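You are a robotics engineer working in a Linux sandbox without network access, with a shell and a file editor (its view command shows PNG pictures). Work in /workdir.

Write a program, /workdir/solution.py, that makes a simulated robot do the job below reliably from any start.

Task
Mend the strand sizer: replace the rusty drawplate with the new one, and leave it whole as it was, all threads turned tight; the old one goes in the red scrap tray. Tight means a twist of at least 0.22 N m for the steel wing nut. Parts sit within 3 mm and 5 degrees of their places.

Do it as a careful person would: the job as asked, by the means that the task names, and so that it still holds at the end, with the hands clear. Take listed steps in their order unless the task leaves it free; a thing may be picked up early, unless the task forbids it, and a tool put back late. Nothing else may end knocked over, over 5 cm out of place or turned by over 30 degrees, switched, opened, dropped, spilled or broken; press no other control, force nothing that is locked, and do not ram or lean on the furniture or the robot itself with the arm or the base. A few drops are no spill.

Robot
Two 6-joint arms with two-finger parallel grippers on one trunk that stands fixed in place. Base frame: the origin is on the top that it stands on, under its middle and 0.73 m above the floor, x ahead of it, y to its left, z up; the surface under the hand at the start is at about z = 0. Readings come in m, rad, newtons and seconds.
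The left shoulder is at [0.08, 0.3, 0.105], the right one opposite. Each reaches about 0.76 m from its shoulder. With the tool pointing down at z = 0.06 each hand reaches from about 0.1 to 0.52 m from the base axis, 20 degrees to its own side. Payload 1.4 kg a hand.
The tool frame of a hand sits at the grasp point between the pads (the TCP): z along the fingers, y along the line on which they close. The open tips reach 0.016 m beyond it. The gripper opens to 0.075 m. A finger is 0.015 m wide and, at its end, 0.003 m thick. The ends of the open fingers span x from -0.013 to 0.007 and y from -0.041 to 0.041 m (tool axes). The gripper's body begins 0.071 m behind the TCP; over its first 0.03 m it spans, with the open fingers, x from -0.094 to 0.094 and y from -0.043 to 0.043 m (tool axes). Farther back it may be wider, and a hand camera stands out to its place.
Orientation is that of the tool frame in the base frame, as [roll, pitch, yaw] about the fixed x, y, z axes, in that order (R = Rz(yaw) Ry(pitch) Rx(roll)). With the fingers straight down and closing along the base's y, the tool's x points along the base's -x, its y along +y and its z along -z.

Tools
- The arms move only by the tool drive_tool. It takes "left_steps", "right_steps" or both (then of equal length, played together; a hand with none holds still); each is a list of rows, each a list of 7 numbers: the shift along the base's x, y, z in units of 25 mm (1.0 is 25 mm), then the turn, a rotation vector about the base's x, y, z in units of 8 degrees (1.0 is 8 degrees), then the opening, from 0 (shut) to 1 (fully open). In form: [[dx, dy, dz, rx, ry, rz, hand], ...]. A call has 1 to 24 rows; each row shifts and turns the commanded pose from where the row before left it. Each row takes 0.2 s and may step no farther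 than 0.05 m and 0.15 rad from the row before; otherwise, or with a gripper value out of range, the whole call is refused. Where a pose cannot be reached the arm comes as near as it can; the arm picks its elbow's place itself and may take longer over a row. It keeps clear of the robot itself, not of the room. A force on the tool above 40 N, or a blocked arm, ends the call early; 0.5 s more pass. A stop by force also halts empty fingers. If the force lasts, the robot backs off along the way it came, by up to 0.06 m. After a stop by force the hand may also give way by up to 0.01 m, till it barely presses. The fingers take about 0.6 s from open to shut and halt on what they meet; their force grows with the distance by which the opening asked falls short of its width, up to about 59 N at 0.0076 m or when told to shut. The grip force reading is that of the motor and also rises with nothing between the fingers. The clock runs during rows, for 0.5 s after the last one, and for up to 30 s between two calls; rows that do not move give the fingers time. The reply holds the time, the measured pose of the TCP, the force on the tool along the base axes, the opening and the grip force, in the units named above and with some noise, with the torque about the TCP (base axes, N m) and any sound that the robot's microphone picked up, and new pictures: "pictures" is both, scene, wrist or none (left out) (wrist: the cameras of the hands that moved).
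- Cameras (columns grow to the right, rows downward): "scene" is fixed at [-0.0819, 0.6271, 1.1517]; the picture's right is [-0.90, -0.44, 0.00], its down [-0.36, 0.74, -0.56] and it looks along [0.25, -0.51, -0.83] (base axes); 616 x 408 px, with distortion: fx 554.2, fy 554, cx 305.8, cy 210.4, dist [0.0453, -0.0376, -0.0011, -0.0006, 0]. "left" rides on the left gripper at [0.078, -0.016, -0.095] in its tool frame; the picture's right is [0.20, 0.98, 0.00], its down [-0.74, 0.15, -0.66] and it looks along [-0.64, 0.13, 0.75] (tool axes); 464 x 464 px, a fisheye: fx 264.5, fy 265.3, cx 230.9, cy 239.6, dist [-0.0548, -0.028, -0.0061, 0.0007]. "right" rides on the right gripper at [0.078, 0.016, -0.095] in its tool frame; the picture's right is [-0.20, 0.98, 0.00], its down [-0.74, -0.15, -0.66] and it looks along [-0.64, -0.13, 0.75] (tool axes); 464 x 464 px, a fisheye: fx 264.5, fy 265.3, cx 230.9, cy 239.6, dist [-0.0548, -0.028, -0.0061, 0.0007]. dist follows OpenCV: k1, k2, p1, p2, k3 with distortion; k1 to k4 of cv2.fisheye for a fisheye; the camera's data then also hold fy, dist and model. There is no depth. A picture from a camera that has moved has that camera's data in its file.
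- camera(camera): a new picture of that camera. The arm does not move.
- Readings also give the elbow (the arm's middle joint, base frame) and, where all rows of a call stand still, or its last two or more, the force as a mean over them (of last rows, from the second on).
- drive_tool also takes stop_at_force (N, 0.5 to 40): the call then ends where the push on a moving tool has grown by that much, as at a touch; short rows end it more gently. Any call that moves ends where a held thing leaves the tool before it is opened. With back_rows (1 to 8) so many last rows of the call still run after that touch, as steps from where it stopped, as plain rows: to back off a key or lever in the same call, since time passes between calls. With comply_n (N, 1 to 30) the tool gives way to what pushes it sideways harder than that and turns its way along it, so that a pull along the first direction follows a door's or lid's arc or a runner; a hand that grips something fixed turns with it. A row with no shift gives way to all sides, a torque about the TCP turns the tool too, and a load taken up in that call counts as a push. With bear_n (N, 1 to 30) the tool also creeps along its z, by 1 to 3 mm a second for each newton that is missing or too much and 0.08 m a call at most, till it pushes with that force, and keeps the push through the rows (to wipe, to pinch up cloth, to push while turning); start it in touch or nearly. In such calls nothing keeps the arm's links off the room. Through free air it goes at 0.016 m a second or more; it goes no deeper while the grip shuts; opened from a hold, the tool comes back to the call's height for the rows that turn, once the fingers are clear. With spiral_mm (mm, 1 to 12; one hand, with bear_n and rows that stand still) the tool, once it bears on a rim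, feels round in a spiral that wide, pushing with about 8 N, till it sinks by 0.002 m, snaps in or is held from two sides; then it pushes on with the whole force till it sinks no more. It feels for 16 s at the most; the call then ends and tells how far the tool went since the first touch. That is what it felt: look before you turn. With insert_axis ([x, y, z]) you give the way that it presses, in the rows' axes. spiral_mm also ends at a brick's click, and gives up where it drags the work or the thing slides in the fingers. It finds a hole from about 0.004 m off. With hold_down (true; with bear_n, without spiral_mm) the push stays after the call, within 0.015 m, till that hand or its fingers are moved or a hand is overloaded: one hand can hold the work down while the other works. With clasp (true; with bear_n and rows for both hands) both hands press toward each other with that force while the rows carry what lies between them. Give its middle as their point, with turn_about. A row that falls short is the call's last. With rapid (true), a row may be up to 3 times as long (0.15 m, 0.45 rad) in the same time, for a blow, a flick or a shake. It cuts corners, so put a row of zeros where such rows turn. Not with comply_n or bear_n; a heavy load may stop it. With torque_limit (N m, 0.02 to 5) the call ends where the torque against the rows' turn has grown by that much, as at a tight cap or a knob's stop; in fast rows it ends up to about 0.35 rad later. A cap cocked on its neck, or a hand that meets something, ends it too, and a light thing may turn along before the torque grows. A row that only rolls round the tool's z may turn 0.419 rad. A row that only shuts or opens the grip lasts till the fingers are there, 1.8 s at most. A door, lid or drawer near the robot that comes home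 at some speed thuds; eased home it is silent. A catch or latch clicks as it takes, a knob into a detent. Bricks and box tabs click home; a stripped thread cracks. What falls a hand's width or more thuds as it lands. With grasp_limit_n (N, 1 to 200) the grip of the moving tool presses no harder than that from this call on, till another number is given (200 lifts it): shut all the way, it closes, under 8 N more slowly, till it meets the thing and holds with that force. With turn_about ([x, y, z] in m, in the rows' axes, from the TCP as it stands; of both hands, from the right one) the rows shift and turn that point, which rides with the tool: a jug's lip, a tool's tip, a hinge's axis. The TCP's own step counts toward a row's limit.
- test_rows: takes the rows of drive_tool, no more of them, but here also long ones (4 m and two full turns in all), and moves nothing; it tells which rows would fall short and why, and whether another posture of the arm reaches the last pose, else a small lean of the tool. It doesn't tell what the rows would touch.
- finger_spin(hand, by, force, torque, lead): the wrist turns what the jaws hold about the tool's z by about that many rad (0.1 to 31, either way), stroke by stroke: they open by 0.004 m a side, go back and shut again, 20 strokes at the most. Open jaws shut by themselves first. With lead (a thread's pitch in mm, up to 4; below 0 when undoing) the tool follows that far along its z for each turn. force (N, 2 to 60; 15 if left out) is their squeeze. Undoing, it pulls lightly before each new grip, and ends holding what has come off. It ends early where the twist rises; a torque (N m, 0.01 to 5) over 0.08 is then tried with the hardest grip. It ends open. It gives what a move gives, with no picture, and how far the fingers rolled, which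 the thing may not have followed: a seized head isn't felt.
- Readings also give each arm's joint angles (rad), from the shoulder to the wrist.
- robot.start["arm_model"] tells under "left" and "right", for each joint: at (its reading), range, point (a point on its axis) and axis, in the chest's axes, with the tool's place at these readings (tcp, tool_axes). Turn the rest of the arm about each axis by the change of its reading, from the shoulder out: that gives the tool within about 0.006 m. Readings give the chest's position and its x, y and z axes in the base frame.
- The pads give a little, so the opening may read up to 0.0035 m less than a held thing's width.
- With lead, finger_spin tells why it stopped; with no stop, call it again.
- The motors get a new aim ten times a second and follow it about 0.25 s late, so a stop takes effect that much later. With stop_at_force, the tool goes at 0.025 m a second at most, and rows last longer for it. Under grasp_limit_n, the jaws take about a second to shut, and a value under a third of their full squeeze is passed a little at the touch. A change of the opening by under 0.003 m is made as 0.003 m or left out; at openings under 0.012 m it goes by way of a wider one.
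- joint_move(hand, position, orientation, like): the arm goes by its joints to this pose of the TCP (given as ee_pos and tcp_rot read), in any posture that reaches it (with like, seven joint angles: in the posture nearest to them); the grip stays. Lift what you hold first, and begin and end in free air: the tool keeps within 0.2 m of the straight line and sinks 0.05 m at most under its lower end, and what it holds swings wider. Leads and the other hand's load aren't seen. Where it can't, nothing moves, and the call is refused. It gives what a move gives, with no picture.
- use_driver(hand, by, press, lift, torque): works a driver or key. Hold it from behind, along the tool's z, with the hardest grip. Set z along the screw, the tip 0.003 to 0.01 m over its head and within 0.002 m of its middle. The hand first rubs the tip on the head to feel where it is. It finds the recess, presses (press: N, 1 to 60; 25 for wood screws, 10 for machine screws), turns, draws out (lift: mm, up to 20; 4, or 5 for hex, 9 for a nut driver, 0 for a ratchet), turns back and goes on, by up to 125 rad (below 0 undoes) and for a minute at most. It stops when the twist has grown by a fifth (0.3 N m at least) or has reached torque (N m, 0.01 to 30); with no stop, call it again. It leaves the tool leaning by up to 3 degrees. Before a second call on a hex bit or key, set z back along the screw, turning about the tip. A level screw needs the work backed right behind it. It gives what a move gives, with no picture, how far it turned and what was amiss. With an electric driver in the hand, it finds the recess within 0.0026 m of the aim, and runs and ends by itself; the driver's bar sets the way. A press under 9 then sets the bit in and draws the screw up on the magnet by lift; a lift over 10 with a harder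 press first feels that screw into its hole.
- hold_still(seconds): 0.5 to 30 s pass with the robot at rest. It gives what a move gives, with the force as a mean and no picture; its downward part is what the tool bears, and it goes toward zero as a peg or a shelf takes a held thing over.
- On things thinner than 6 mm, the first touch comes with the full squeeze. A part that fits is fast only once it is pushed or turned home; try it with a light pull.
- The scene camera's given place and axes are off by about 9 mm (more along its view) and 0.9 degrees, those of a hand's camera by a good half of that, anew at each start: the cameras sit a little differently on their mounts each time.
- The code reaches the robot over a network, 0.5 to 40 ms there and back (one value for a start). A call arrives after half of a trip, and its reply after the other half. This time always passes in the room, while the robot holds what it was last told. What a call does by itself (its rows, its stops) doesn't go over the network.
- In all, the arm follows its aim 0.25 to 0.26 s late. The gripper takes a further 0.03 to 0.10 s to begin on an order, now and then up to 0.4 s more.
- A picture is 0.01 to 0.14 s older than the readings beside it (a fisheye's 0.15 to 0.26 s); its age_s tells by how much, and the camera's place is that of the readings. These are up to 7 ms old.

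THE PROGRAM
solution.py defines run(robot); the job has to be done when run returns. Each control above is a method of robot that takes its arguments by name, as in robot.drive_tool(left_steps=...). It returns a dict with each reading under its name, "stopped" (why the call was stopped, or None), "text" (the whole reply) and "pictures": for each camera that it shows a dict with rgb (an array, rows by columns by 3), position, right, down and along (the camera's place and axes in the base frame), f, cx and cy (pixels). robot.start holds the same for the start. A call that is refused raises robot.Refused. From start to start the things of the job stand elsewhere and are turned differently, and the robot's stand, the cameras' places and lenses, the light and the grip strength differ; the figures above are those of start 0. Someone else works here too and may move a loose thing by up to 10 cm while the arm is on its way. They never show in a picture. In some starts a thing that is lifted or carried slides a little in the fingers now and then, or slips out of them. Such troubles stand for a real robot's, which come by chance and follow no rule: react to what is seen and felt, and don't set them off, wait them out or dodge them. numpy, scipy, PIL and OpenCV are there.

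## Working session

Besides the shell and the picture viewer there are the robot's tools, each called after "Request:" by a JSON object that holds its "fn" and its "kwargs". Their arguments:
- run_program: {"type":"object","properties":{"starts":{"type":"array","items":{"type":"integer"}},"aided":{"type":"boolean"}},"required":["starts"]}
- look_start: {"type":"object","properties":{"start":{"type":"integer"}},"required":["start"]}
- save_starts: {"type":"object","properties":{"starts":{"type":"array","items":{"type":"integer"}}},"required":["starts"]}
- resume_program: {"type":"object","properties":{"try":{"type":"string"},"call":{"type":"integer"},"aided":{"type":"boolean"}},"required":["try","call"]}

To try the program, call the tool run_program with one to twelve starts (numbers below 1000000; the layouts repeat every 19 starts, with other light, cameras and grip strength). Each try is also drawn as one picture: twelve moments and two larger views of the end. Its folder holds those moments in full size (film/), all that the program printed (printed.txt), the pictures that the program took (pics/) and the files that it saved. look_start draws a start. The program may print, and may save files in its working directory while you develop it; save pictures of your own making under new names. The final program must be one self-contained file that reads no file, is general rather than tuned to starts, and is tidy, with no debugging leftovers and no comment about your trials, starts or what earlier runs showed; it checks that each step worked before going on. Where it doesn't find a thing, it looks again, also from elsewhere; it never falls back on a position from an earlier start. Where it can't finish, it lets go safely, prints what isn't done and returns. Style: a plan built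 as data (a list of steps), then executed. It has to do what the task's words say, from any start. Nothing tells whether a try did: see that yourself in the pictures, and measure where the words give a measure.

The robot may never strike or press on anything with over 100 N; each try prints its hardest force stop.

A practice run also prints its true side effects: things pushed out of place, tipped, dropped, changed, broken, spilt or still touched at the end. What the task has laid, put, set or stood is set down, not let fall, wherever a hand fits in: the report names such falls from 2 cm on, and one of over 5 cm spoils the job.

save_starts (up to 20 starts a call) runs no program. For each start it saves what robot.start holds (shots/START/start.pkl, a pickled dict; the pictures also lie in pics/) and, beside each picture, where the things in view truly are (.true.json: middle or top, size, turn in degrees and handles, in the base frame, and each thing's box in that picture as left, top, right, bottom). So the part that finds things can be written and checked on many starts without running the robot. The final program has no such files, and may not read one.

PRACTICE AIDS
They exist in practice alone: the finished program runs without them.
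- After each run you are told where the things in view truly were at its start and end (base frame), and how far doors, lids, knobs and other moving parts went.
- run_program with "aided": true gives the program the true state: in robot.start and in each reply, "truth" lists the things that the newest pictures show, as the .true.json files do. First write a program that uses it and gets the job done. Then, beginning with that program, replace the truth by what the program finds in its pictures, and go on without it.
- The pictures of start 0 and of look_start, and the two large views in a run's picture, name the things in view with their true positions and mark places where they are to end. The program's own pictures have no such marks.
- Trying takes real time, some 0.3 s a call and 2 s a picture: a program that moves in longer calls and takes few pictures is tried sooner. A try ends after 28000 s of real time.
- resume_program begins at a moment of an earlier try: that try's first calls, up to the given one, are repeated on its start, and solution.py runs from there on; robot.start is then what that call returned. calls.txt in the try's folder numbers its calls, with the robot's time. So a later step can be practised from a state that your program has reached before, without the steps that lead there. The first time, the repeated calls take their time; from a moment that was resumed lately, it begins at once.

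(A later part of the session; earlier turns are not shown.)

```bash
cd /workdir && cat src/d_things.py src/e_arm.py
```

```text
from c_view import *  # dev


# ---------------------------------------------------------------- the things of the job (mm)
# The sizer's frame serves as the room's: its origin is on the bench under the sizer's middle, y runs along the
# clamp bar to the left, z up. A loose part's origin is the middle of its underside.

STUD_Y, STUD_TOP, POST_TOP, THREAD_TOP, PITCH = 74 * MM, 125 * MM, 80 * MM, 117.5 * MM, 1.25 * MM
TIP = 15.5 * MM


def chamfered(x, y, z, cut):
    return box(both(x), both(y - cut), (z,)) + box(both(x - cut), both(y), (z,))


def placed(pieces, place):
    return [(carry(place, np.array(corners) * MM) / MM, colour) for corners, colour in pieces]


FRAME = [(box(both(44.8), both(124.9), (1.5, 22.2)), "wood")]
FRAME += [(box(both(16.8), (47 * s, 91.7 * s), (22.2, 80)), "wood") for s in (-1, 1)]
STUDS = [(drum(4, (80, 122), 74 * s, 12) + drum(2.7, (125,), 74 * s, 12), "steel") for s in (-1, 1)]
BAR = [(box(both(17), both(91.9), (0, 16)), "green")]
COLLAR = [(drum(11, (0, 14.2)), "brass")]
WING = [(8, 3.4), (10.9, 2.9), (17.2, 5.7), (24.5, 16.2), (21.3, 22.9), (13.7, 20.7), (8, 10)]
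NUT = [(drum(9.45, (0, 11.3)), "steel")]
NUT += [([(r * s, y, z) for r, z in WING for y in both(1.5)], "steel") for s in (-1, 1)]
OLD_PLATE, NEW_PLATE = ([(box(both(1.5), both(55), (0, 55)), colour)] for colour in ("rust", "steel"))
RACK = [(box(both(24.9), both(75), (0, 5)), "wood")]
RACK += [(box((2 * s, 13.8 * s), both(57.7), (5, 20.5)), "wood") for s in (-1, 1)]
RACKED = pose(EZ * 6 * MM)
TRAY = [(box(both(58), both(83), (0, 4)), "red")]
TRAY += [(box((57 * s, 60 * s), both(84), (0, 30)), "red") for s in (-1, 1)]
TRAY += [(box(both(60), (82 * s, 85 * s), (0, 30)), "red") for s in (-1, 1)]
TRAY_HULL = [(chamfered(57.7, 83, 1, 7) + chamfered(60.1, 84.6, 28, 7), "red")]
LEAFLET = [(box(both(96.5 * (1 - z / 270)), both(210), (z, z + 30)), "grey") for z in range(0, 270, 30)]
ROBOT = [(drum(48, (0, 70)), "black"), (drum(26, (70, 600)), "black")]
ROBOT += [(box((15, 105), (255 * s, 345 * s), (0, 240)), "black") for s in (-1, 1)]
ROBOT += [(box((22, 98), (198 * s, 402 * s), (0, 5)), "black") for s in (-1, 1)]

# A finger's cross-sections in the tool's frame: z, x from, x to, y from, y to.
FINGER = np.array([(15.4, -6.7, 5.1, 0, 2.9), (-10.7, -29.2, 5.1, 0.6, 7.35), (-54.4, -61.6, 5.5, 3.6, 25.1)])
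PALM = Shape((box((-90, 15), both(75), (-130, -50)), "black"))


def finger_cuts(gap, side, sections=FINGER):
    return [box((a, b), side * (gap / MM / 2 + np.array([c, d])), (z,)) for z, a, b, c, d in sections]


def fingers(gap):
    cuts = [finger_cuts(gap, side) for side in (-1, 1)]
    return Shape(*[(finger[k] + finger[k + 1], "black") for finger in cuts for k in (0, 1)])


def hand_points(gap):
    """Points all over the hand, in the tool's frame: the fingers with a wide berth, its body, wrist and camera."""
    points = []
    for t in np.linspace(0, 1, 9):
        ys = gap / MM / 2 + np.array([3.6 * t, 2.9 + 24 * t])
        points += box(np.linspace(-6.7 - 87.3 * t, 5.3, 2 + int(4 * t)), (*ys, *-ys), (15.4 - 81.4 * t,))
    points += box(np.linspace(-94, 7, 6), np.linspace(-50, 50, 6), (-66,))
    points += box((-94, -44, 7), (-50, 0, 50), np.arange(-100, -230, -30))
    points += box((35, 62, 92), (-30, 0, 30), (-82, -115))
    return np.array(points) * MM


class Thing:
    """Something on the bench: its shape, how it looks, and its pose if that is known."""

    def __init__(self, name, pieces, place=None, looks=None):
        self.name, self.pieces, self.place = name, pieces, place
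        self.shape, self.looks, self.colour = Shape(*pieces), Shape(*(looks or pieces)), pieces[0][1]
        self.low, self.high = (np.array([edge(corners, axis=0) for corners, _ in pieces]) * MM for edge in (np.min, np.max))
        self.size, self.middle = self.high.max(0) - self.low.min(0), (self.high.max(0) + self.low.min(0)) / 2
        # A nut mirrors what is round it and has thin wings: less of it shows, and only at the right turn.
        self.likeness, self.wobble = (0.42, np.arange(-20, 21, 10) * DEG) if pieces is NUT else (0.6, [0])

    def distance(self, points):
        """How far points are from the boxes round the thing's pieces."""
        inside = carry(inv(self.place), points)[..., None, :]
        return np.linalg.norm(inside - inside.clip(self.low, self.high), axis=-1).min(-1)

    def doubt(self, place, shift, turn, rise, tip=0.2 * DEG):
        """The doubt of a pose on a level top, in the thing's own frame."""
        return moved_doubt(pose(self.middle, inv(place)), spread(np.array([shift, shift, rise]), np.array([tip, tip, turn])))

    def laid(self, turn):
        """The pose in which the thing, turned like this, touches a level top with its middle over the origin."""
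        corners = carry(pose(turn=turn), self.shape.corners - self.middle)
        return pose(-EZ * corners[:, 2].min(), turn) @ pose(-self.middle)


class Grasp:
    """The tool's pose in a part's frame, and the part's width there. A makeshift grasp only serves to set it up."""

    def __init__(self, tool, width, makeshift=0.0, spare=21 * MM):
        self.tool, self.width, self.makeshift, self.opening = tool, width, makeshift, min(width + spare, 0.075)


class Part(Thing):
    """A part that belongs at `home`, sinks to `seat` by its weight, and is free once its underside is above `entry`.

    `rests` are the ways in which it can lie: a turn, and after how many degrees round the vertical it looks the same.
    `pinches` are for a part that lies anyhow: the line on which the fingers close, a point on it, the width there,
    and how far the fingertips go beyond that line.
    """

    def __init__(self, name, pieces, bores, home, entry, grasps, rests, pinches):
        super().__init__(name, pieces, pose(home), pieces + bores)
        self.home, self.entry, self.grasps, self.rests, self.pinches = pose(home), entry, grasps, rests, pinches
        self.seat, self.mounted, self.round = self.home, True, self.size.max() < 0.06
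        corners = self.shape.corners
        self.points = np.linspace(corners, corners * (1, -1, 1), 1 if self.round else 15).reshape(-1, 3)

    def lowest(self, place):
        return carry(place, self.shape.corners)[:, 2].min()

    def off_seat(self):
        """How far the part is from its seat, whichever way round it is."""
        middle = np.linalg.norm(carry(self.place, self.middle) - carry(self.seat, self.middle))
        turn = slant(self.place) if self.round else max(slant(self.place), abs(self.place[1, 0]))
        return middle + turn * self.size.max() / 2

    def makeshifts(self):
        """Grasps from above for the part as it lies."""
        down = -self.place[2, :3]
        for rank, (across, at, width, deepest) in enumerate(self.pinches):
            along = unit(down - across * (across @ down))
            if abs(across @ down) < 0.65:
                for way, pitch, depth, spare in product((-1, 1), (0, -20, 20), np.linspace(deepest, min(deepest, 0), 4), (21, 9)):
                    z = rot(across * pitch * DEG) @ along
                    tool = pose(at + z * (depth * MM - TIP), np.column_stack([np.cross(way * across, z), way * across, z]))
                    cost = 2 + 0.6 * rank + 0.02 * abs(pitch) + 0.3 * (deepest - depth) + 0.04 * (21 - spare)
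                    yield Grasp(tool, width * MM, cost, spare * MM)


def grasps_across(hold, width):
    """Grasps across a long part: at its middle or a little aside, upright or leaning along it."""
    return [Grasp(downward((0, -way * aside * MM, hold), way * np.pi / 2, lean * DEG, way * np.pi / 2), width)
            for way in (-1, 1) for aside in (0, 15) for lean in (-10, -5, 0, 5, 10, 15)]


def nut(name, y):
    grasps = [Grasp(downward(EZ * 19.5 * MM, yaw), 19 * MM) for yaw in (0, np.pi)]
    rests = [(np.eye(3), 180), (rot(EX * 121 * DEG), 360)]
    rests += [(rot(EX * 90 * DEG) @ rot(EZ * roll * DEG), 360) for roll in (-19, 0, 19)]
    pinches = [(EZ, EZ * 5.6 * MM, 11.3, -1), (EX, EZ * 16.2 * MM, 49, 8)]
    part = Part(name, NUT, [(drum(4.1, (-0.1, 11.4)), "black")], (0, y, 110 * MM), STUD_TOP, grasps, rests, pinches)
    part.place, part.seat = part.home @ spin(np.pi / 2), pose((0, y, THREAD_TOP))
    return part


def collar(name, y):
    grasps = [Grasp(downward(EZ * 18.5 * MM, yaw * DEG), 21.4 * MM) for yaw in range(0, 360, 30)]
    rests = [(np.eye(3), 1), (rot(EX * 90 * DEG), 180)]
    pinches = [(EZ, EZ * 7.1 * MM, 14.2, -0.5), (EX, EZ * 7.1 * MM, 21.4, 6)]
    return Part(name, COLLAR, [], (0, y, 96 * MM), STUD_TOP, grasps, rests, pinches)


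def bar(name):
    bores = [(drum(4.5, (-0.1, 16.1), y), "black") for y in both(74)]
    rests = [(np.eye(3), 180), (rot(EY * 90 * DEG), 180)]
    pinches = [(across, np.array([0, y, 8]) * MM, width, depth)
               for y in (0, -30, 30) for across, width, depth in ((EX, 34, 5), (EZ, 16, 0))]
    return Part(name, BAR, bores, (0, 0, POST_TOP), STUD_TOP, grasps_across(19.5 * MM, 34 * MM), rests, pinches)


def plate(name, pieces):
    rests = [(np.eye(3), 180), (rot(EY * 90 * DEG), 180)]
    pinches = [(EZ, np.array([0, y, 27.5]) * MM, 55, 4.5) for y in (0, -25, 25)]
    return Part(name, pieces, [], (0, 0, 24.3 * MM), POST_TOP, grasps_across(50 * MM, 3 * MM), rests, pinches)
from d_things import *  # dev


# ---------------------------------------------------------------- the arms

MOST_ROLL = 150 * DEG


class Trouble(Exception):
    """A step did not come out as it should."""


class Chain:
    """The joints of one arm, as the robot describes them."""

    USED = [0, 1, 3, 4, 5, 6]

    def __init__(self, model, chest):
        self.zero, self.range = (np.array(model[key])[self.USED] for key in ("at", "range"))
        self.points = carry(chest, np.array(model["point"])[self.USED])
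        self.axes = unit(np.array(model["axis"])[self.USED] @ chest[:3, :3].T)
        self.tool = chest @ pose(model["tcp"], Rotation.from_matrix(np.transpose(model["tool_axes"])).as_matrix())

    def forward(self, angles):
        """The tool's pose, and how it moves with each joint."""
        frame, axes, points = np.eye(4), [], []
        for turn, axis, point in zip(rot(self.axes * (angles - self.zero)[:, None]), self.axes, self.points):
            axes.append(frame[:3, :3] @ axis)
            points.append(carry(frame, point))
            frame = frame @ pose(point - turn @ point, turn)
        frame = frame @ self.tool
        return frame, np.hstack([np.cross(axes, frame[:3, 3] - points), axes]).T

    def inverse(self, goal, angles):
        for _ in range(40):
            frame, rates = self.forward(angles)
            miss = np.r_[goal[:3, 3] - frame[:3, 3], rotvec(goal[:3, :3] @ frame[:3, :3].T)]
            if abs(miss).max() < 2e-5:
                return angles
            step = np.linalg.solve(rates.T @ rates + 1e-6 * np.eye(6), rates.T @ miss)
            angles = angles + step * min(1, 0.4 / abs(step).max())
        return None

    def leeway(self, angles):
        return -1.0 if angles is None else min((angles - self.range[:, 0]).min(), (self.range[:, 1] - angles).min())


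class Arm:
    """One arm. It learns from its pictures how its true pose in the sizer's frame differs from its readings."""

    STAND, OFFSET, SAG, MOUNT, PLAY = slice(0, 6), slice(6, 12), slice(12, 15), slice(15, 21), slice(21, 27)
    PLAY_SIZE = np.array([0.15, 0.12, 0.2, 0.3, 0.3, 0.3]) * DEG

    def __init__(self, robot, side):
        start = robot.start
        self.robot, self.side, self.stand = robot, side, pose()
        self.chain = Chain(start["arm_model"][side], pose(start["chest position"], np.transpose(start["chest axes"])))
        self.state = np.zeros(27)
        self.state[self.SAG] = 0.0, 0.09, 0.0
        self.doubt = np.diag(np.r_[np.zeros(6), np.full(6, 2 * DEG), np.full(3, 0.05), np.full(3, 4.5 * MM),
                                   np.full(3, 0.35 * DEG), self.PLAY_SIZE] ** 2)
        self.angles = np.array(start[side + "_joint angles"])[Chain.USED]
        self.take(start)
        self.aim, self.grip = self.reading, 1.0
        self.load, self.grasp, self.held, self.resting = None, None, None, False
        self.mount = inv(self.reading) @ View(start["pictures"][side]).read

    # ---- where the hand is

    def anchor(self, sizer, doubt):
        """From now on, reckon in the frame of the sizer, which has about this pose in the base frame."""
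        self.stand = inv(sizer)
        self.doubt[self.STAND, self.STAND] = doubt

    def take(self, reply):
        """Note the readings of a reply."""
        side = self.side
        self.reply = reply
        self.reading = pose(reply[side + "_ee_pos"], Rotation.from_euler("xyz", reply[side + "_tcp_rot"]).as_matrix())
        self.gap = reply[side + "_finger_gap"]
        self.force = self.stand[:3, :3] @ reply[side + "_wrist_force"]
        self.torque = self.stand[:3, :3] @ reply[side + "_ft_torque"]
        rough = np.array(reply[side + "_joint angles"])[Chain.USED]
        exact = self.chain.inverse(self.reading, rough)
        angles = rough if exact is None else exact
        kept = np.ones(27)
        kept[self.PLAY] = np.exp(-abs(angles - self.angles) / 0.25 - 0.02)
        self.state, self.doubt = kept * self.state, np.outer(kept, kept) * self.doubt
        self.doubt[self.PLAY, self.PLAY] += np.diag((1 - kept[self.PLAY] ** 2) * self.PLAY_SIZE ** 2)
        self.angles = angles

    def bend(self, state, angles):
        """How far the joints truly are from their readings."""
        levers = -self.chain.forward(angles)[1][2, 1:4]
        return state[self.OFFSET] + state[self.PLAY] + np.r_[0, state[self.SAG] * (levers - 0.15), 0, 0]

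    def tool_at(self, state, angles):
        return motion(state[self.STAND]) @ self.stand @ self.chain.forward(angles + self.bend(state, angles))[0]

    def camera_at(self, state):
        return self.tool_at(state, self.angles) @ motion(state[self.MOUNT]) @ self.mount

    def hand_at(self, state):
        """The tool's pose in the camera's frame."""
        return inv(motion(state[self.MOUNT]) @ self.mount)

    tool = property(lambda self: self.tool_at(self.state, self.angles))
    camera = property(lambda self: self.camera_at(self.state))
    hand = property(lambda self: self.hand_at(self.state))
    shoulder = property(lambda self: carry(motion(self.state[self.STAND]) @ self.stand, self.chain.points[0]))

    def rates(self, predict, state):
        back = inv(predict(state))
        return np.column_stack([six_of(back @ predict(state + d)) for d in np.eye(27) * 1e-5]) / 1e-5

    def expect(self, predict):
        """A pose that follows from the state, and its doubt."""
        rates = self.rates(predict, self.state)
        return predict(self.state), rates @ self.doubt @ rates.T + spread(0.1 * MM, 0.03 * DEG)

    def learn(self, predict, fit):
        """Correct the state by a pose that was measured in a picture."""
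        noise = np.linalg.inv(fit.info + np.linalg.inv(spread(0.1, 1.0))) + spread(0.1 * MM, 0.03 * DEG)
        state = self.state
        for _ in range(3):
            rates = self.rates(predict, state)
            gain = self.doubt @ rates.T @ np.linalg.inv(rates @ self.doubt @ rates.T + noise)
            state = self.state + gain @ (six_of(inv(predict(state)) @ fit.place) + rates @ (state - self.state))
        doubt = self.doubt - gain @ rates @ self.doubt
        self.state, self.doubt = state, (doubt + doubt.T) / 2

    # ---- moving

    def azimuth(self, point):
        return heading(np.asarray(point) - self.shoulder)

    def polar(self, tool):
        """A tool pose as azimuth and radius round the shoulder, roll, and the two parts of its lean."""
        azimuth, lean = self.azimuth(tool[:3, 3]), np.cross(-EZ, tool[:3, 2])
        lean = unit(lean) * slant(tool)
        roll = wrap(heading(rot(-lean) @ -tool[:3, 0]) - azimuth)
        return np.array([azimuth, np.linalg.norm((tool[:3, 3] - self.shoulder)[:2]), roll, *lean[:2]])

    def at_polar(self, height, azimuth, radius, roll=0.0, *lean):
        at = np.r_[self.shoulder[:2] + radius * np.array([np.cos(azimuth), np.sin(azimuth)]), height]
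        return pose(at, rot([*(lean or (0, 0)), 0]) @ downward(at, azimuth + roll)[:3, :3])

    def drawn_in(self, height, azimuth, roll):
        """A pose close to the shoulder; azimuth and roll count toward the robot's middle."""
        inward = 1 if self.side == "right" else -1
        return self.at_polar(height, heading(self.stand[:3, 0]) + inward * azimuth, 0.2, inward * roll)

    def solve(self, goal):
        """The joint readings at which the tool truly has this pose, or None."""
        azimuth, _, roll = self.polar(goal)[:3]
        seed = np.array([(azimuth - heading(self.stand[:3, 0])) * np.sign(self.chain.axes[0, 2]), 0.1, 1.7, 1.2,
                         np.pi / 2, roll * np.sign(self.chain.axes[5, 2])])
        true = self.chain.inverse(inv(motion(self.state[self.STAND]) @ self.stand) @ goal, seed)
        return None if true is None else true - self.bend(self.state, true - self.bend(self.state, true))

    def eased(self, goal):
        """A pose, leaning outward no more than it takes to reach it, and the joint readings for it."""
        lean, (outward, radius, roll) = 0.0, self.polar(goal)[:3]
        while lean < 30 * DEG and abs(roll) < MOST_ROLL and radius < 0.6:
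            leaning = pose(goal[:3, 3], tilt(lean, outward) @ goal[:3, :3])
            angles = self.solve(leaning)
            lack = 0.02 - self.chain.leeway(angles)
            if lack <= 0:
                return leaning, angles
            lean += min(0.45 * lack + 0.1 * DEG, 6 * DEG)
        raise Trouble(f"the {self.side} arm does not reach a pose")

    def strain(self, goal):
        """The lean that the arm would have to add to reach a pose, and more if the wrist is rolled near its end."""
        try:
            leaning, angles = self.eased(goal)
            return np.linalg.norm(rotvec(leaning @ inv(goal))) + 0.3 * max(0, abs(angles[5]) + 0.15 - self.chain.range[5, 1])
        except Trouble:
            return np.inf

    def aim_for(self, goal):
        return self.chain.forward(self.eased(goal)[1])[0]

    def drive(self, aims, grips=None, picture=False, **options):
        """Play commanded poses, one a row. Tells why the call stopped, or None."""
        grips = grips or [self.grip] * len(aims)
        for first in range(0, len(aims), 24):
            rows, at = [], self.aim
            for aim, grip in zip(aims[first:first + 24], grips[first:]):
                step = np.r_[aim[:3, 3] - at[:3, 3], rotvec(aim @ inv(at))].round(4)  # the robot takes no finer steps
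                at = pose(at[:3, 3] + step[:3], rot(step[3:]) @ at[:3, :3])
                rows.append([*(step[:3] / 0.025), *(step[3:] / (8 * DEG)), float(grip)])
            shots = {"pictures": "wrist"} if picture and first + 24 >= len(aims) else {}
            self.take(self.robot.drive_tool(**{self.side + "_steps": rows}, **shots, **options))
            self.grip = rows[-1][6]
            cut = self.reply["stopped"] or "out of reach" in self.reply["text"]
            self.aim = self.reading if cut else at
            if self.load and self.gap < max(self.grasp.width - 5.5 * MM, 0.7 * MM):
                lost, self.load = self.load, None
                raise Trouble(f"the {lost.name} has slipped out of the fingers")
            if cut:
                return self.reply["stopped"] or "out of reach"
        return None

    @staticmethod
    def line(start, end, stride):
        """Commanded poses on the straight way between two. A mere roll may go in longer rows."""
        shift, turn = end[:3, 3] - start[:3, 3], rotvec(end @ inv(start))
        way, angle = np.linalg.norm(shift), np.linalg.norm(turn)
        off_axis = np.linalg.norm(np.cross(turn, start[:3, 2]))
        count = min(max(way / stride, angle / 0.145), max(way / (1.3 * MM), angle / 0.41, off_axis / (2 * DEG)))
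        count = max(1, int(np.ceil(count)))
        return [pose(start[:3, 3] + shift * t, rot(turn * t) @ start[:3, :3]) for t in np.arange(1, count + 1) / count]

    def way(self, start, goals, stride=0.035):
        aims = [start]
        for goal in goals:
            aims += self.line(aims[-1], self.aim_for(goal), stride)
        return aims[1:]

    def move(self, *goals, stride=0.035, **options):
        return self.drive(self.way(self.aim, goals, stride), **options)

    def creep(self, goal, stride=0.01, **options):
        """A short move that allows for how far the soft joints now trail their command."""
        lag = (self.aim[:3, 3] - self.reading[:3, 3]).clip(-3 * MM, 3 * MM)
        twist = rotvec(self.aim @ inv(self.reading)).clip(-DEG, DEG)
        aim = self.aim_for(goal)
        return self.drive(self.line(self.aim, pose(aim[:3, 3] + lag, rot(twist) @ aim[:3, :3]), stride), **options)

    def reckon_anew(self):
        """In free air the tool is close to its command. If it seems far off, a stop has changed the command."""
        if np.linalg.norm(six_of(inv(self.aim) @ self.reading) * np.repeat([1, 0.1], 3)) > 5 * MM:
            self.aim = self.reading

    def miss(self, goal):
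        """How far the tool is from a pose, with 1 rad counted as 0.06 m."""
        return np.linalg.norm(six_of(inv(self.eased(goal)[0]) @ self.tool) * np.repeat([1, 0.06], 3))

    def settle(self, goal, within=0.7 * MM):
        for _ in range(5):
            if self.miss(goal) < within:
                return
            self.unhindered(self.creep(goal))

    def unhindered(self, stopped):
        if stopped:
            raise Trouble(f"the {self.side} arm was stopped: {stopped}")

    def relax(self):
        """Take the command back to where the tool is, so that it presses on nothing."""
        self.drive(self.line(self.aim, self.reading, 0.01))

    def open(self, *gaps, **options):
        return self.drive([self.aim] * len(gaps), [np.clip(gap / 0.075, 0, 1) for gap in gaps], **options)

    def picture(self):
        return View(self.robot.camera(camera=self.side)["pictures"][self.side])
```

```bash
cd /workdir && sed -n 328,356p src/g_job.py; echo ------; cat src/f_bench.py
```

```text
            askew = lean * abs(wrap(heading(tool[:3, 2]) - azimuths))
            cost = np.linalg.norm(cells - part.home[:3, 3] * (1, 1, 0), axis=1) - 2 * least.clip(0, 0.04)
            good = known & (least > 12 * MM) & (roll < 100 * DEG) & (askew < 0.7)
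            options += [(value, shifted(place, at)) for value, at in zip((cost + 0.01 * roll + 0.05 * askew)[good], cells[good])]
        for _, place in sorted(options, key=lambda option: option[0]):
            tools = [shifted(place @ inv(held), EZ * rise) for rise in (0, 0.03)]
            tools.append(shifted(tools[0], self.above(part, place, tools[0])))
            if bench.clearance(swept(tools, grasp.opening), part) > 18 * MM and not any(map(arm.strain, tools)):
                return place
        raise Trouble(f"there is no bare place for the {part.name}")

    def set_down(self, arm, place, leeway=6 * MM):
        """Lower the load from just above a place till it bears there."""
        arm.settle(shifted(place @ inv(arm.held), EZ * 0.015), 2 * MM)
        if self.lower(arm, place @ inv(arm.held), 8 * MM) > leeway:
            self.bench.bare &= np.linalg.norm(GRID - place[:3, 3], axis=2) > arm.load.size.max()
            raise Trouble(f"something is in the way of the {arm.load.name}")

    def park(self, arm):
        """Set the load down on the bench. The bar's place is kept free for it."""
        part, bar, reserved = arm.load, self.bench.parts["clamp bar"], []
        if bar.mounted:
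            porter, grasp = self.choose(bar, self.freed(bar))
            reserved = [copy(bar)]
            reserved[0].place = self.parking(porter, bar, grasp, inv(grasp.tool))
        place = self.parking(arm, part, arm.grasp, arm.held, reserved)
        self.travel(arm, shifted(place @ inv(arm.held), EZ * 0.02))
        self.bench.look(arm)
        self.set_down(arm, place)
------
from e_arm import *  # dev


# ---------------------------------------------------------------- what is known of the bench

def on_top(shift, turn, rise=0.3 * MM):
    """The doubt of a thing that stands on a level top."""
    return spread(np.array([shift, shift, rise]), np.array([0.2 * DEG, 0.2 * DEG, turn]))


def at_cells(cells, points):
    """The values of a map of the bench under these points."""
    index = np.round((points[..., :2] + SPAN) / CELL).astype(int).clip(0, len(cells) - 1)
    return cells[index[..., 1], index[..., 0]]


def plain_cells(view):
    """The cells that show nothing but the bench's plain top, and those that show the brighter paper of the leaflet."""
    level, tinted = cv2.GaussianBlur(view.rgb.mean(2), (0, 0), 1.0), np.linalg.norm(view.tint, axis=2)
    near = view.overhead(level * (tinted < 0.13))[np.linalg.norm(GRID, axis=2) < 0.2]
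    if (near > 60).sum() < 200:
        return np.zeros((2, *GRID.shape[:2]), bool)
    level /= np.median(near[near > 60])
    ripple = cv2.morphologyEx(level, cv2.MORPH_GRADIENT, np.ones((3, 3), np.uint8))
    masks = (tinted < 0.13) & (level > 0.6) & (level < 1.3) & (ripple < 0.14), (tinted < 0.25) & (level > 1.2)
    close = np.linalg.norm(GRID - view.pose[:3, 3], axis=2) < 2.2 * view.pose[2, 3]
    bare, paper = (view.overhead(mask.astype(np.uint8)) * close for mask in masks)
    return cv2.morphologyEx(bare, cv2.MORPH_OPEN, np.ones((9, 9), np.uint8)) > 0, paper > 0


def patches(view, mask, height):
    """The patches of a mask, laid on a level plane: the middle, the long axis (as y) and the sides of each."""
    flat = cv2.morphologyEx(view.overhead(mask, height), cv2.MORPH_CLOSE, np.ones((3, 3), np.uint8))
    for contour in cv2.findContours(flat, cv2.RETR_EXTERNAL, cv2.CHAIN_APPROX_SIMPLE)[0]:
        middle, sides, angle = cv2.minAreaRect(contour)
        yaw = wrap(angle * DEG + (sides[0] > sides[1]) * np.pi / 2, np.pi)
        yield pose([*(np.array(middle) * CELL - SPAN), 0]) @ spin(yaw), (np.sort(sides) + 1) * CELL


def match(view, shape, seen, doubt, others, wide):
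    """Fit a shape near a pose in the camera's frame. On a small shape, edges are sought close by only."""
    reaches = (8, 5, 3, 2, 1.5) if np.ptp(shape.corners, axis=0).max() > 0.06 else (4, 3, 2, 1.5)
    return Fit(view, shape, seen @ search([(view, seen, others)], shape, doubt) if wide else seen, doubt, others, reaches)


def sighting(view, shape, place, doubt, others, wide=False):
    """Fit a shape near a pose on the bench. The fit's `found` is the pose at which it is seen."""
    seen = inv(view.pose) @ place
    doubt = doubt + moved_doubt(inv(seen), view.doubt)
    fit = match(view, shape, seen, doubt, view.among(others), wide)
    fit.found = view.pose @ fit.place
    return fit


def best_of(fits, least):
    good = (fit for fit in fits if fit.match >= least and fit.firm >= least / 2 and fit.count >= 15)
    return max(good, key=lambda fit: fit.match, default=None)


def spot(view, shape, colour, height, size, others=(), least=0.6):
    """Look for a shape anywhere in a picture, starting from the patches of a colour that have about this size."""
    guesses = [(abs(np.log(sides / size)).sum(), place) for place, sides in patches(view, view.coloured(colour), height)
               if 0.45 * size[1] < sides[1] < 1.6 * size[1] + 0.02 and 0.4 * size[0] < sides[0] < 2.5 * size[0] + 0.02
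               and not any(other.colour == colour and other.distance(place[:3, 3]) < 8 * MM for other in others)]
    return best_of((sighting(view, shape, place, on_top(4 * MM + 0.05 * size[1], 6 * DEG), others, wide=True)
                    for _, place in sorted(guesses, key=lambda guess: guess[0])[:3]), least)


class Bench:
    """Where the things are, in the sizer's frame, and which cells of the bench were seen bare."""

    def __init__(self):
        self.sizer, self.robot = Thing("sizer", FRAME + STUDS), Thing("robot", ROBOT, pose())
        self.tray, self.rack = Thing("scrap tray", TRAY, looks=TRAY_HULL), Thing("plate rack", RACK)
        self.leaflet = Thing("leaflet", LEAFLET)
        parts = [nut("right wing nut", -STUD_Y), nut("left wing nut", STUD_Y), collar("right collar", -STUD_Y),
                 collar("left collar", STUD_Y), bar("clamp bar"), plate("rusty plate", OLD_PLATE),
                 plate("new plate", NEW_PLATE)]
        self.parts = {part.name: part for part in parts}
        self.new = self.parts["new plate"]
        self.new.place, self.new.mounted, self.racked = None, False, True
        self.bare = np.zeros(GRID.shape[:2], bool)

    def things(self, *but):
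        things = [self.sizer, self.tray, self.rack, self.leaflet, *self.parts.values()] if self.sizer.place is not None else []
        return [thing for thing in things if thing.place is not None and thing not in but]

    def landmark(self):
        """The sizer with the parts on it that cannot turn, as one shape, and all other things."""
        fixed = [part for part in self.parts.values() if part.mounted and part.pieces is not NUT]
        pieces = [piece for part in fixed for piece in placed(part.pieces, part.place)]
        return Shape(*self.sizer.pieces, *pieces), self.things(self.sizer, *fixed)

    def clearance(self, points, *but):
        """How close points come to the things on the bench."""
        return min(thing.distance(points).min() for thing in [self.robot, *self.things(*but)])

    def charted(self):
        """The cells of which it is known what stands there."""
        near = [thing.distance(GRID + EZ * thing.low[0, 2]) < 30 * MM for thing in self.things() if thing.place[2, 3] < 0.01]
        return np.any([cv2.dilate(self.bare.astype(np.uint8), np.ones((5, 5), np.uint8)), *near], axis=0)

    def elbow_room(self, reserved):
        """How far each cell is from all that is not bare bench, or too close to a loose part."""
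        free = self.bare & (self.robot.distance(GRID) > 15 * MM)
        for thing in self.things() + reserved:
            if thing.place[2, 3] < 0.01:
                free &= thing.distance(GRID) > (30 * MM if isinstance(thing, Part) else 5 * MM)
        return cv2.distanceTransform(free.astype(np.uint8), cv2.DIST_L2, 5) * CELL

    # ---- seeing

    @staticmethod
    def know_fingers(arm, view):
        """Learn from the fingers in a picture how the camera sits on the hand."""
        hand, doubt = arm.expect(arm.hand_at)
        fit = match(view, fingers(arm.gap), hand, doubt, [(PALM, hand)], np.trace(doubt[:3, :3]) > (2 * MM) ** 2)
        if fit.match > 0.6:
            arm.learn(arm.hand_at, fit)

    def look(self, arm):
        """Take a hand picture, and learn from it where the hand is and how it holds its load."""
        view = arm.picture()
        if arm.gap > 0.07:
            self.know_fingers(arm, view)
        view.blinds = [(fingers(arm.gap), arm.hand), (PALM, arm.hand)]
        view.pose, view.doubt = arm.expect(arm.camera_at)
        if arm.load:
            self.feel(arm, view)
            view.blinds.append((arm.load.shape, arm.hand @ arm.held))
        if self.sizer.place is not None:
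            self.locate(arm, view)
            self.bare |= plain_cells(view)[0]
        return view

    def locate(self, arm, view):
        shape, others = self.landmark()
        unsure = np.trace(view.doubt[:3, :3]) > (4 * MM) ** 2
        for wide in (True,) if unsure else (False, True):
            fit = sighting(view, shape, pose(), spread(0.5 * MM, 0.2 * DEG), others, wide)
            view.located = fit.match > 0.6 and fit.count > 80
            if view.located:
                arm.learn(lambda state: inv(arm.camera_at(state)), fit)
                view.pose, view.doubt = arm.expect(arm.camera_at)
            if view.located or len(fit.outline.points) < 100:
                return

    def feel(self, arm, view):
        """See how the load sits in the fingers: as it did, or else slid down and swung."""
        part, seen = arm.load, arm.hand @ arm.held
        others = view.among(self.things())
        for slid, (along, down, swing) in enumerate([(0.7, 0.25, 0.7), (1.5, 4, 6)]):
            doubt = spread(np.array([along, 0.4, down]) * MM, np.array([0.5, swing, 4 if part.round else 0.7]) * DEG)
            doubt = moved_doubt(pose(turn=inv(arm.held)), doubt)
            fit = best_of((match(view, part.shape, seen @ spin(turn), doubt, others, slid) for turn in part.wobble),
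                          part.likeness)
            view.felt = fit is not None and (slid or np.linalg.norm((fit.place - seen)[:3, 3]) < 1.6 * MM)
            if view.felt:
                arm.held = inv(arm.hand) @ fit.place
                return

    def find_leaflet(self, views):
        """Find the foot of the standing leaflet: a strip of paper with bare bench before it and at its ends."""
        tally = sum(paper * 1.0 - bare for bare, paper in map(plain_cells, views)).clip(-1, 1).astype(np.float32)
        best, (depth, width, _) = 1.2, self.leaflet.size / 2
        reach = np.arange(-104, 105) * CELL
        for yaw in np.arange(0, 360, 3) * DEG:
            x, y, _ = np.moveaxis(carry(spin(-yaw), np.stack(np.meshgrid(reach, reach, [0]), -1)[:, :, 0]), -1, 0)
            foot = (abs(y) < width) & (abs(x - 0.02) < 0.02)
            rim = (abs(y) < width + 0.03) & (abs(x - 0.005) < 0.035) & ~foot
            score = cv2.filter2D(tally, -1, foot / foot.sum() - rim / rim.sum(), borderType=cv2.BORDER_CONSTANT)
            if score.max() > best:
                best = score.max()
                self.leaflet.place = pose(GRID.reshape(-1, 3)[score.argmax()]) @ spin(yaw) @ pose(EX * depth)

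    def outfit(self, thing):
        """What to look for to find a thing, and what else is about: the rack and its plate count as one."""
        if self.racked and thing in (self.rack, self.new):
            return self.rack, Shape(*RACK, *placed(NEW_PLATE, RACKED)), self.things(self.rack, self.new)
        return thing, thing.looks, self.things(thing)

    def note(self, thing, fit):
        if fit:
            thing.place = upright(fit.found) if slant(fit.found) < 3 * DEG else fit.found
            if self.racked and thing is self.rack:
                self.new.place = thing.place @ RACKED
        return fit is not None

    def follow(self, view, thing):
        """Look for a thing about where it was."""
        thing, shape, others = self.outfit(thing)
        for wide in (False, True):
            doubt = thing.doubt(thing.place, *((8 * MM, 6 * DEG, 3 * MM) if wide else (2 * MM, 2 * DEG, MM)))
            fits = (sighting(view, shape, thing.place @ spin(turn), doubt, others, wide) for turn in thing.wobble)
            if self.note(thing, best_of(fits, thing.likeness)):
                return True
        return False

    def find(self, view, thing):
        """Look for a thing anywhere in a picture."""
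        thing, shape, others = self.outfit(thing)
        return self.note(thing, spot(view, shape, thing.colour, 0.6 * thing.size[2], np.sort(thing.size[:2]), others))

    def seated(self, view, part):
        """Whether a part is seen to sit in its place."""
        doubt = spread(np.array([0.5, 0.5, 2]) * MM, np.array([1.5, 1.5, 1]) * DEG)
        fit = best_of((sighting(view, part.shape, part.home, doubt, self.things(part), wide) for wide in (False, True)),
                      part.likeness)
        if fit:
            part.place = fit.found
        return fit is not None and abs(carry(fit.found, part.points) - carry(part.home, part.points)).max() < 3 * MM

    def follow_nut(self, view, part, turns=range(0, 180, 10)):
        """See how a nut stands on its stud."""
        doubt = on_top(0.3 * MM, 5 * DEG, 2 * MM)
        fit = best_of((sighting(view, part.shape, part.place @ spin(turn * DEG), doubt, self.things(part)) for turn in turns), part.likeness)
        if fit:
            part.place = pose([*part.home[:2, 3], fit.found[2, 3]], upright(fit.found))
        return fit is not None

    # ---- looking for a part that has slipped or was moved

    def expected(self, view):
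        """What each second pixel should show: the point, how far it is, and its colour (-1 for the bench)."""
        pixels = np.stack(np.meshgrid(*[np.arange(0, count, 2.0) for count in view.size]), axis=-1)
        rays, things = view.rays(pixels.reshape(-1, 2)), view.among([self.robot, *self.things()])
        depth, colour = np.hstack([cast(things, some) for some in np.array_split(rays, 12)])
        ways = rays @ view.pose[:3, :3].T
        floor = view.pose[2, 3] / np.maximum(-ways[:, 2], 1e-3)
        colour, depth = np.where(floor < depth, -1, colour), np.minimum(depth, floor)
        colour[~view.shows(pixels).ravel() | (-ways[:, 2] < 0.55)] = COLOURS.index("black")
        return [values.reshape(pixels.shape[:2] + values.shape[1:])
                for values in (view.pose[:3, 3] + ways * depth[:, None], depth, colour)]

    def oddities(self, view, part):
        """Where a picture shows something that could be this part, and no known thing: areas and points."""
        points, depth, colour = self.expected(view)

        def within(codes, margin):
            return cv2.erode(np.isin(colour, codes).astype(np.uint8), np.ones((margin, margin), np.uint8))

        others = [COLOURS.index(name) for name in ("wood", "green", "red") if name != part.colour]
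        if part.colour == "steel":
            grey = cv2.erode((np.linalg.norm(view.tint, axis=2) < 0.2).astype(np.uint8), np.ones((3, 3), np.uint8))
            edges = cv2.morphologyEx(np.log(view.smooth.mean(2) + 20), cv2.MORPH_GRADIENT, np.ones((3, 3), np.uint8))
            odd = grey[::2, ::2] * (((edges[::2, ::2] - 0.09) / 0.1).clip(0, 1) * within([-1], 5) + within(others, 3))
            odd *= (colour != -1) | at_cells(self.charted(), points)
        else:
            odd = view.coloured(part.colour)[::2, ::2] * within([-1, *others], 3)
        area = odd * (2 * depth / view.focal[0]) ** 2 * (abs(points) < 0.45).all(-1)
        points, area, found = points[area > 0], area[area > 0], []
        while len(area) and len(found) < 3:
            seeds = points[::1 + len(points) // 300]
            near = np.linalg.norm((seeds[:, None] - points)[..., :2], axis=2) < 0.6 * part.size.max()
            near = near[(near @ area).argmax()]
            middle = np.average(points[near], 0, area[near])
            found.append((area[near].sum(), np.r_[middle[:2], np.median(points[near, 2])]))
            points, area = points[~near], area[~near]
        return [(size, at) for size, at in found if size > (8 * MM) ** 2]

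    def tops(self, at, reach):
        """The heights of the level tops near a point on which something could lie."""
        around = at + np.array(box(*[(-reach, 0, reach)] * 2, [0]))
        heights = np.zeros(len(around))
        for thing in self.things(self.leaflet):
            inside = carry(inv(thing.place), around)[:, None, :2]
            under = ((inside > thing.low[:, :2]) & (inside < thing.high[:, :2])).all(2)
            under &= (thing.high - thing.low)[:, :2].min(1) > 10 * MM
            heights = np.maximum(heights, (under * (thing.high[:, 2] + thing.place[2, 3])).max(1) * (thing.place[2, 2] > 0.99))
        return np.unique(heights.round(3))

    def guesses(self, part, at):
        """The poses in which a part could lie near a point."""
        return [pose([*at[:2], height]) @ spin(yaw * DEG) @ part.laid(turn)
                for height in self.tops(at, 0.08 * part.size.max() + 2 * MM)
                for turn, period in part.rests for yaw in range(0, period, 12)]

    def identify(self, views, part, guesses):
        """Find out from close pictures whether a part lies near one of these poses."""
        step = max(part.size.max() / 40, MM)
        others = [thing for thing in self.things(part) if thing.distance(guesses[0][:3, 3]) < part.size.max()]
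        shifts, ranking = np.array(box(*[np.arange(-10, 11) * step] * 2, [0])), []
        for guess in guesses if views else ():
            places = np.tile(guess, (len(shifts), 1, 1))
            places[:, :3, 3] += shifts
            lines = [Outline(view, part.looks, inv(view.pose) @ guess, view.among(others), 150) for view in views]
            score = sum((likeness(line, inv(line.view.pose) @ places, 1.5 * step / MM)
                         for line in lines if len(line.points) > 20), np.zeros(len(places))) / len(views)
            ranking.append((score.max(), places[score.argmax()]))
        best, found = 0, None
        for score, place in sorted(ranking, key=lambda guess: -guess[0])[:6 if part.round else 4]:
            if not part.round:
                sights = [(view, inv(view.pose) @ place, view.among(others)) for view in views]
                place = place @ search(sights, part.looks, part.doubt(place, 2 * step, 5 * DEG, 3 * step, 9 * DEG), 7, 600)
            doubt = part.doubt(place, 1.5 * MM, 5 * DEG, MM, 2 * DEG)
            fits = [sighting(view, part.looks, place, doubt, self.things(part)) for view in views]
            seen = np.mean([min(fit.match, 3 * fit.firm) for fit in fits if len(fit.outline.points) > 20] or 0)
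            print('      guess', round(score, 2), np.round([(fit.match, fit.firm, fit.count) for fit in fits], 2).tolist(), (place[:3, 3] / MM).round(), np.degrees(np.arccos(place[2, 2].clip(-1, 1))).round()) if DEBUG else 0  # dev
            if seen > 0.3 + 0.25 * part.likeness and seen + score > best:
                best, found = seen + score, max(fits, key=lambda fit: fit.match * fit.count)
        self.last = best, found  # dev
        return self.note(part, found)
DEBUG = False  # dev
```

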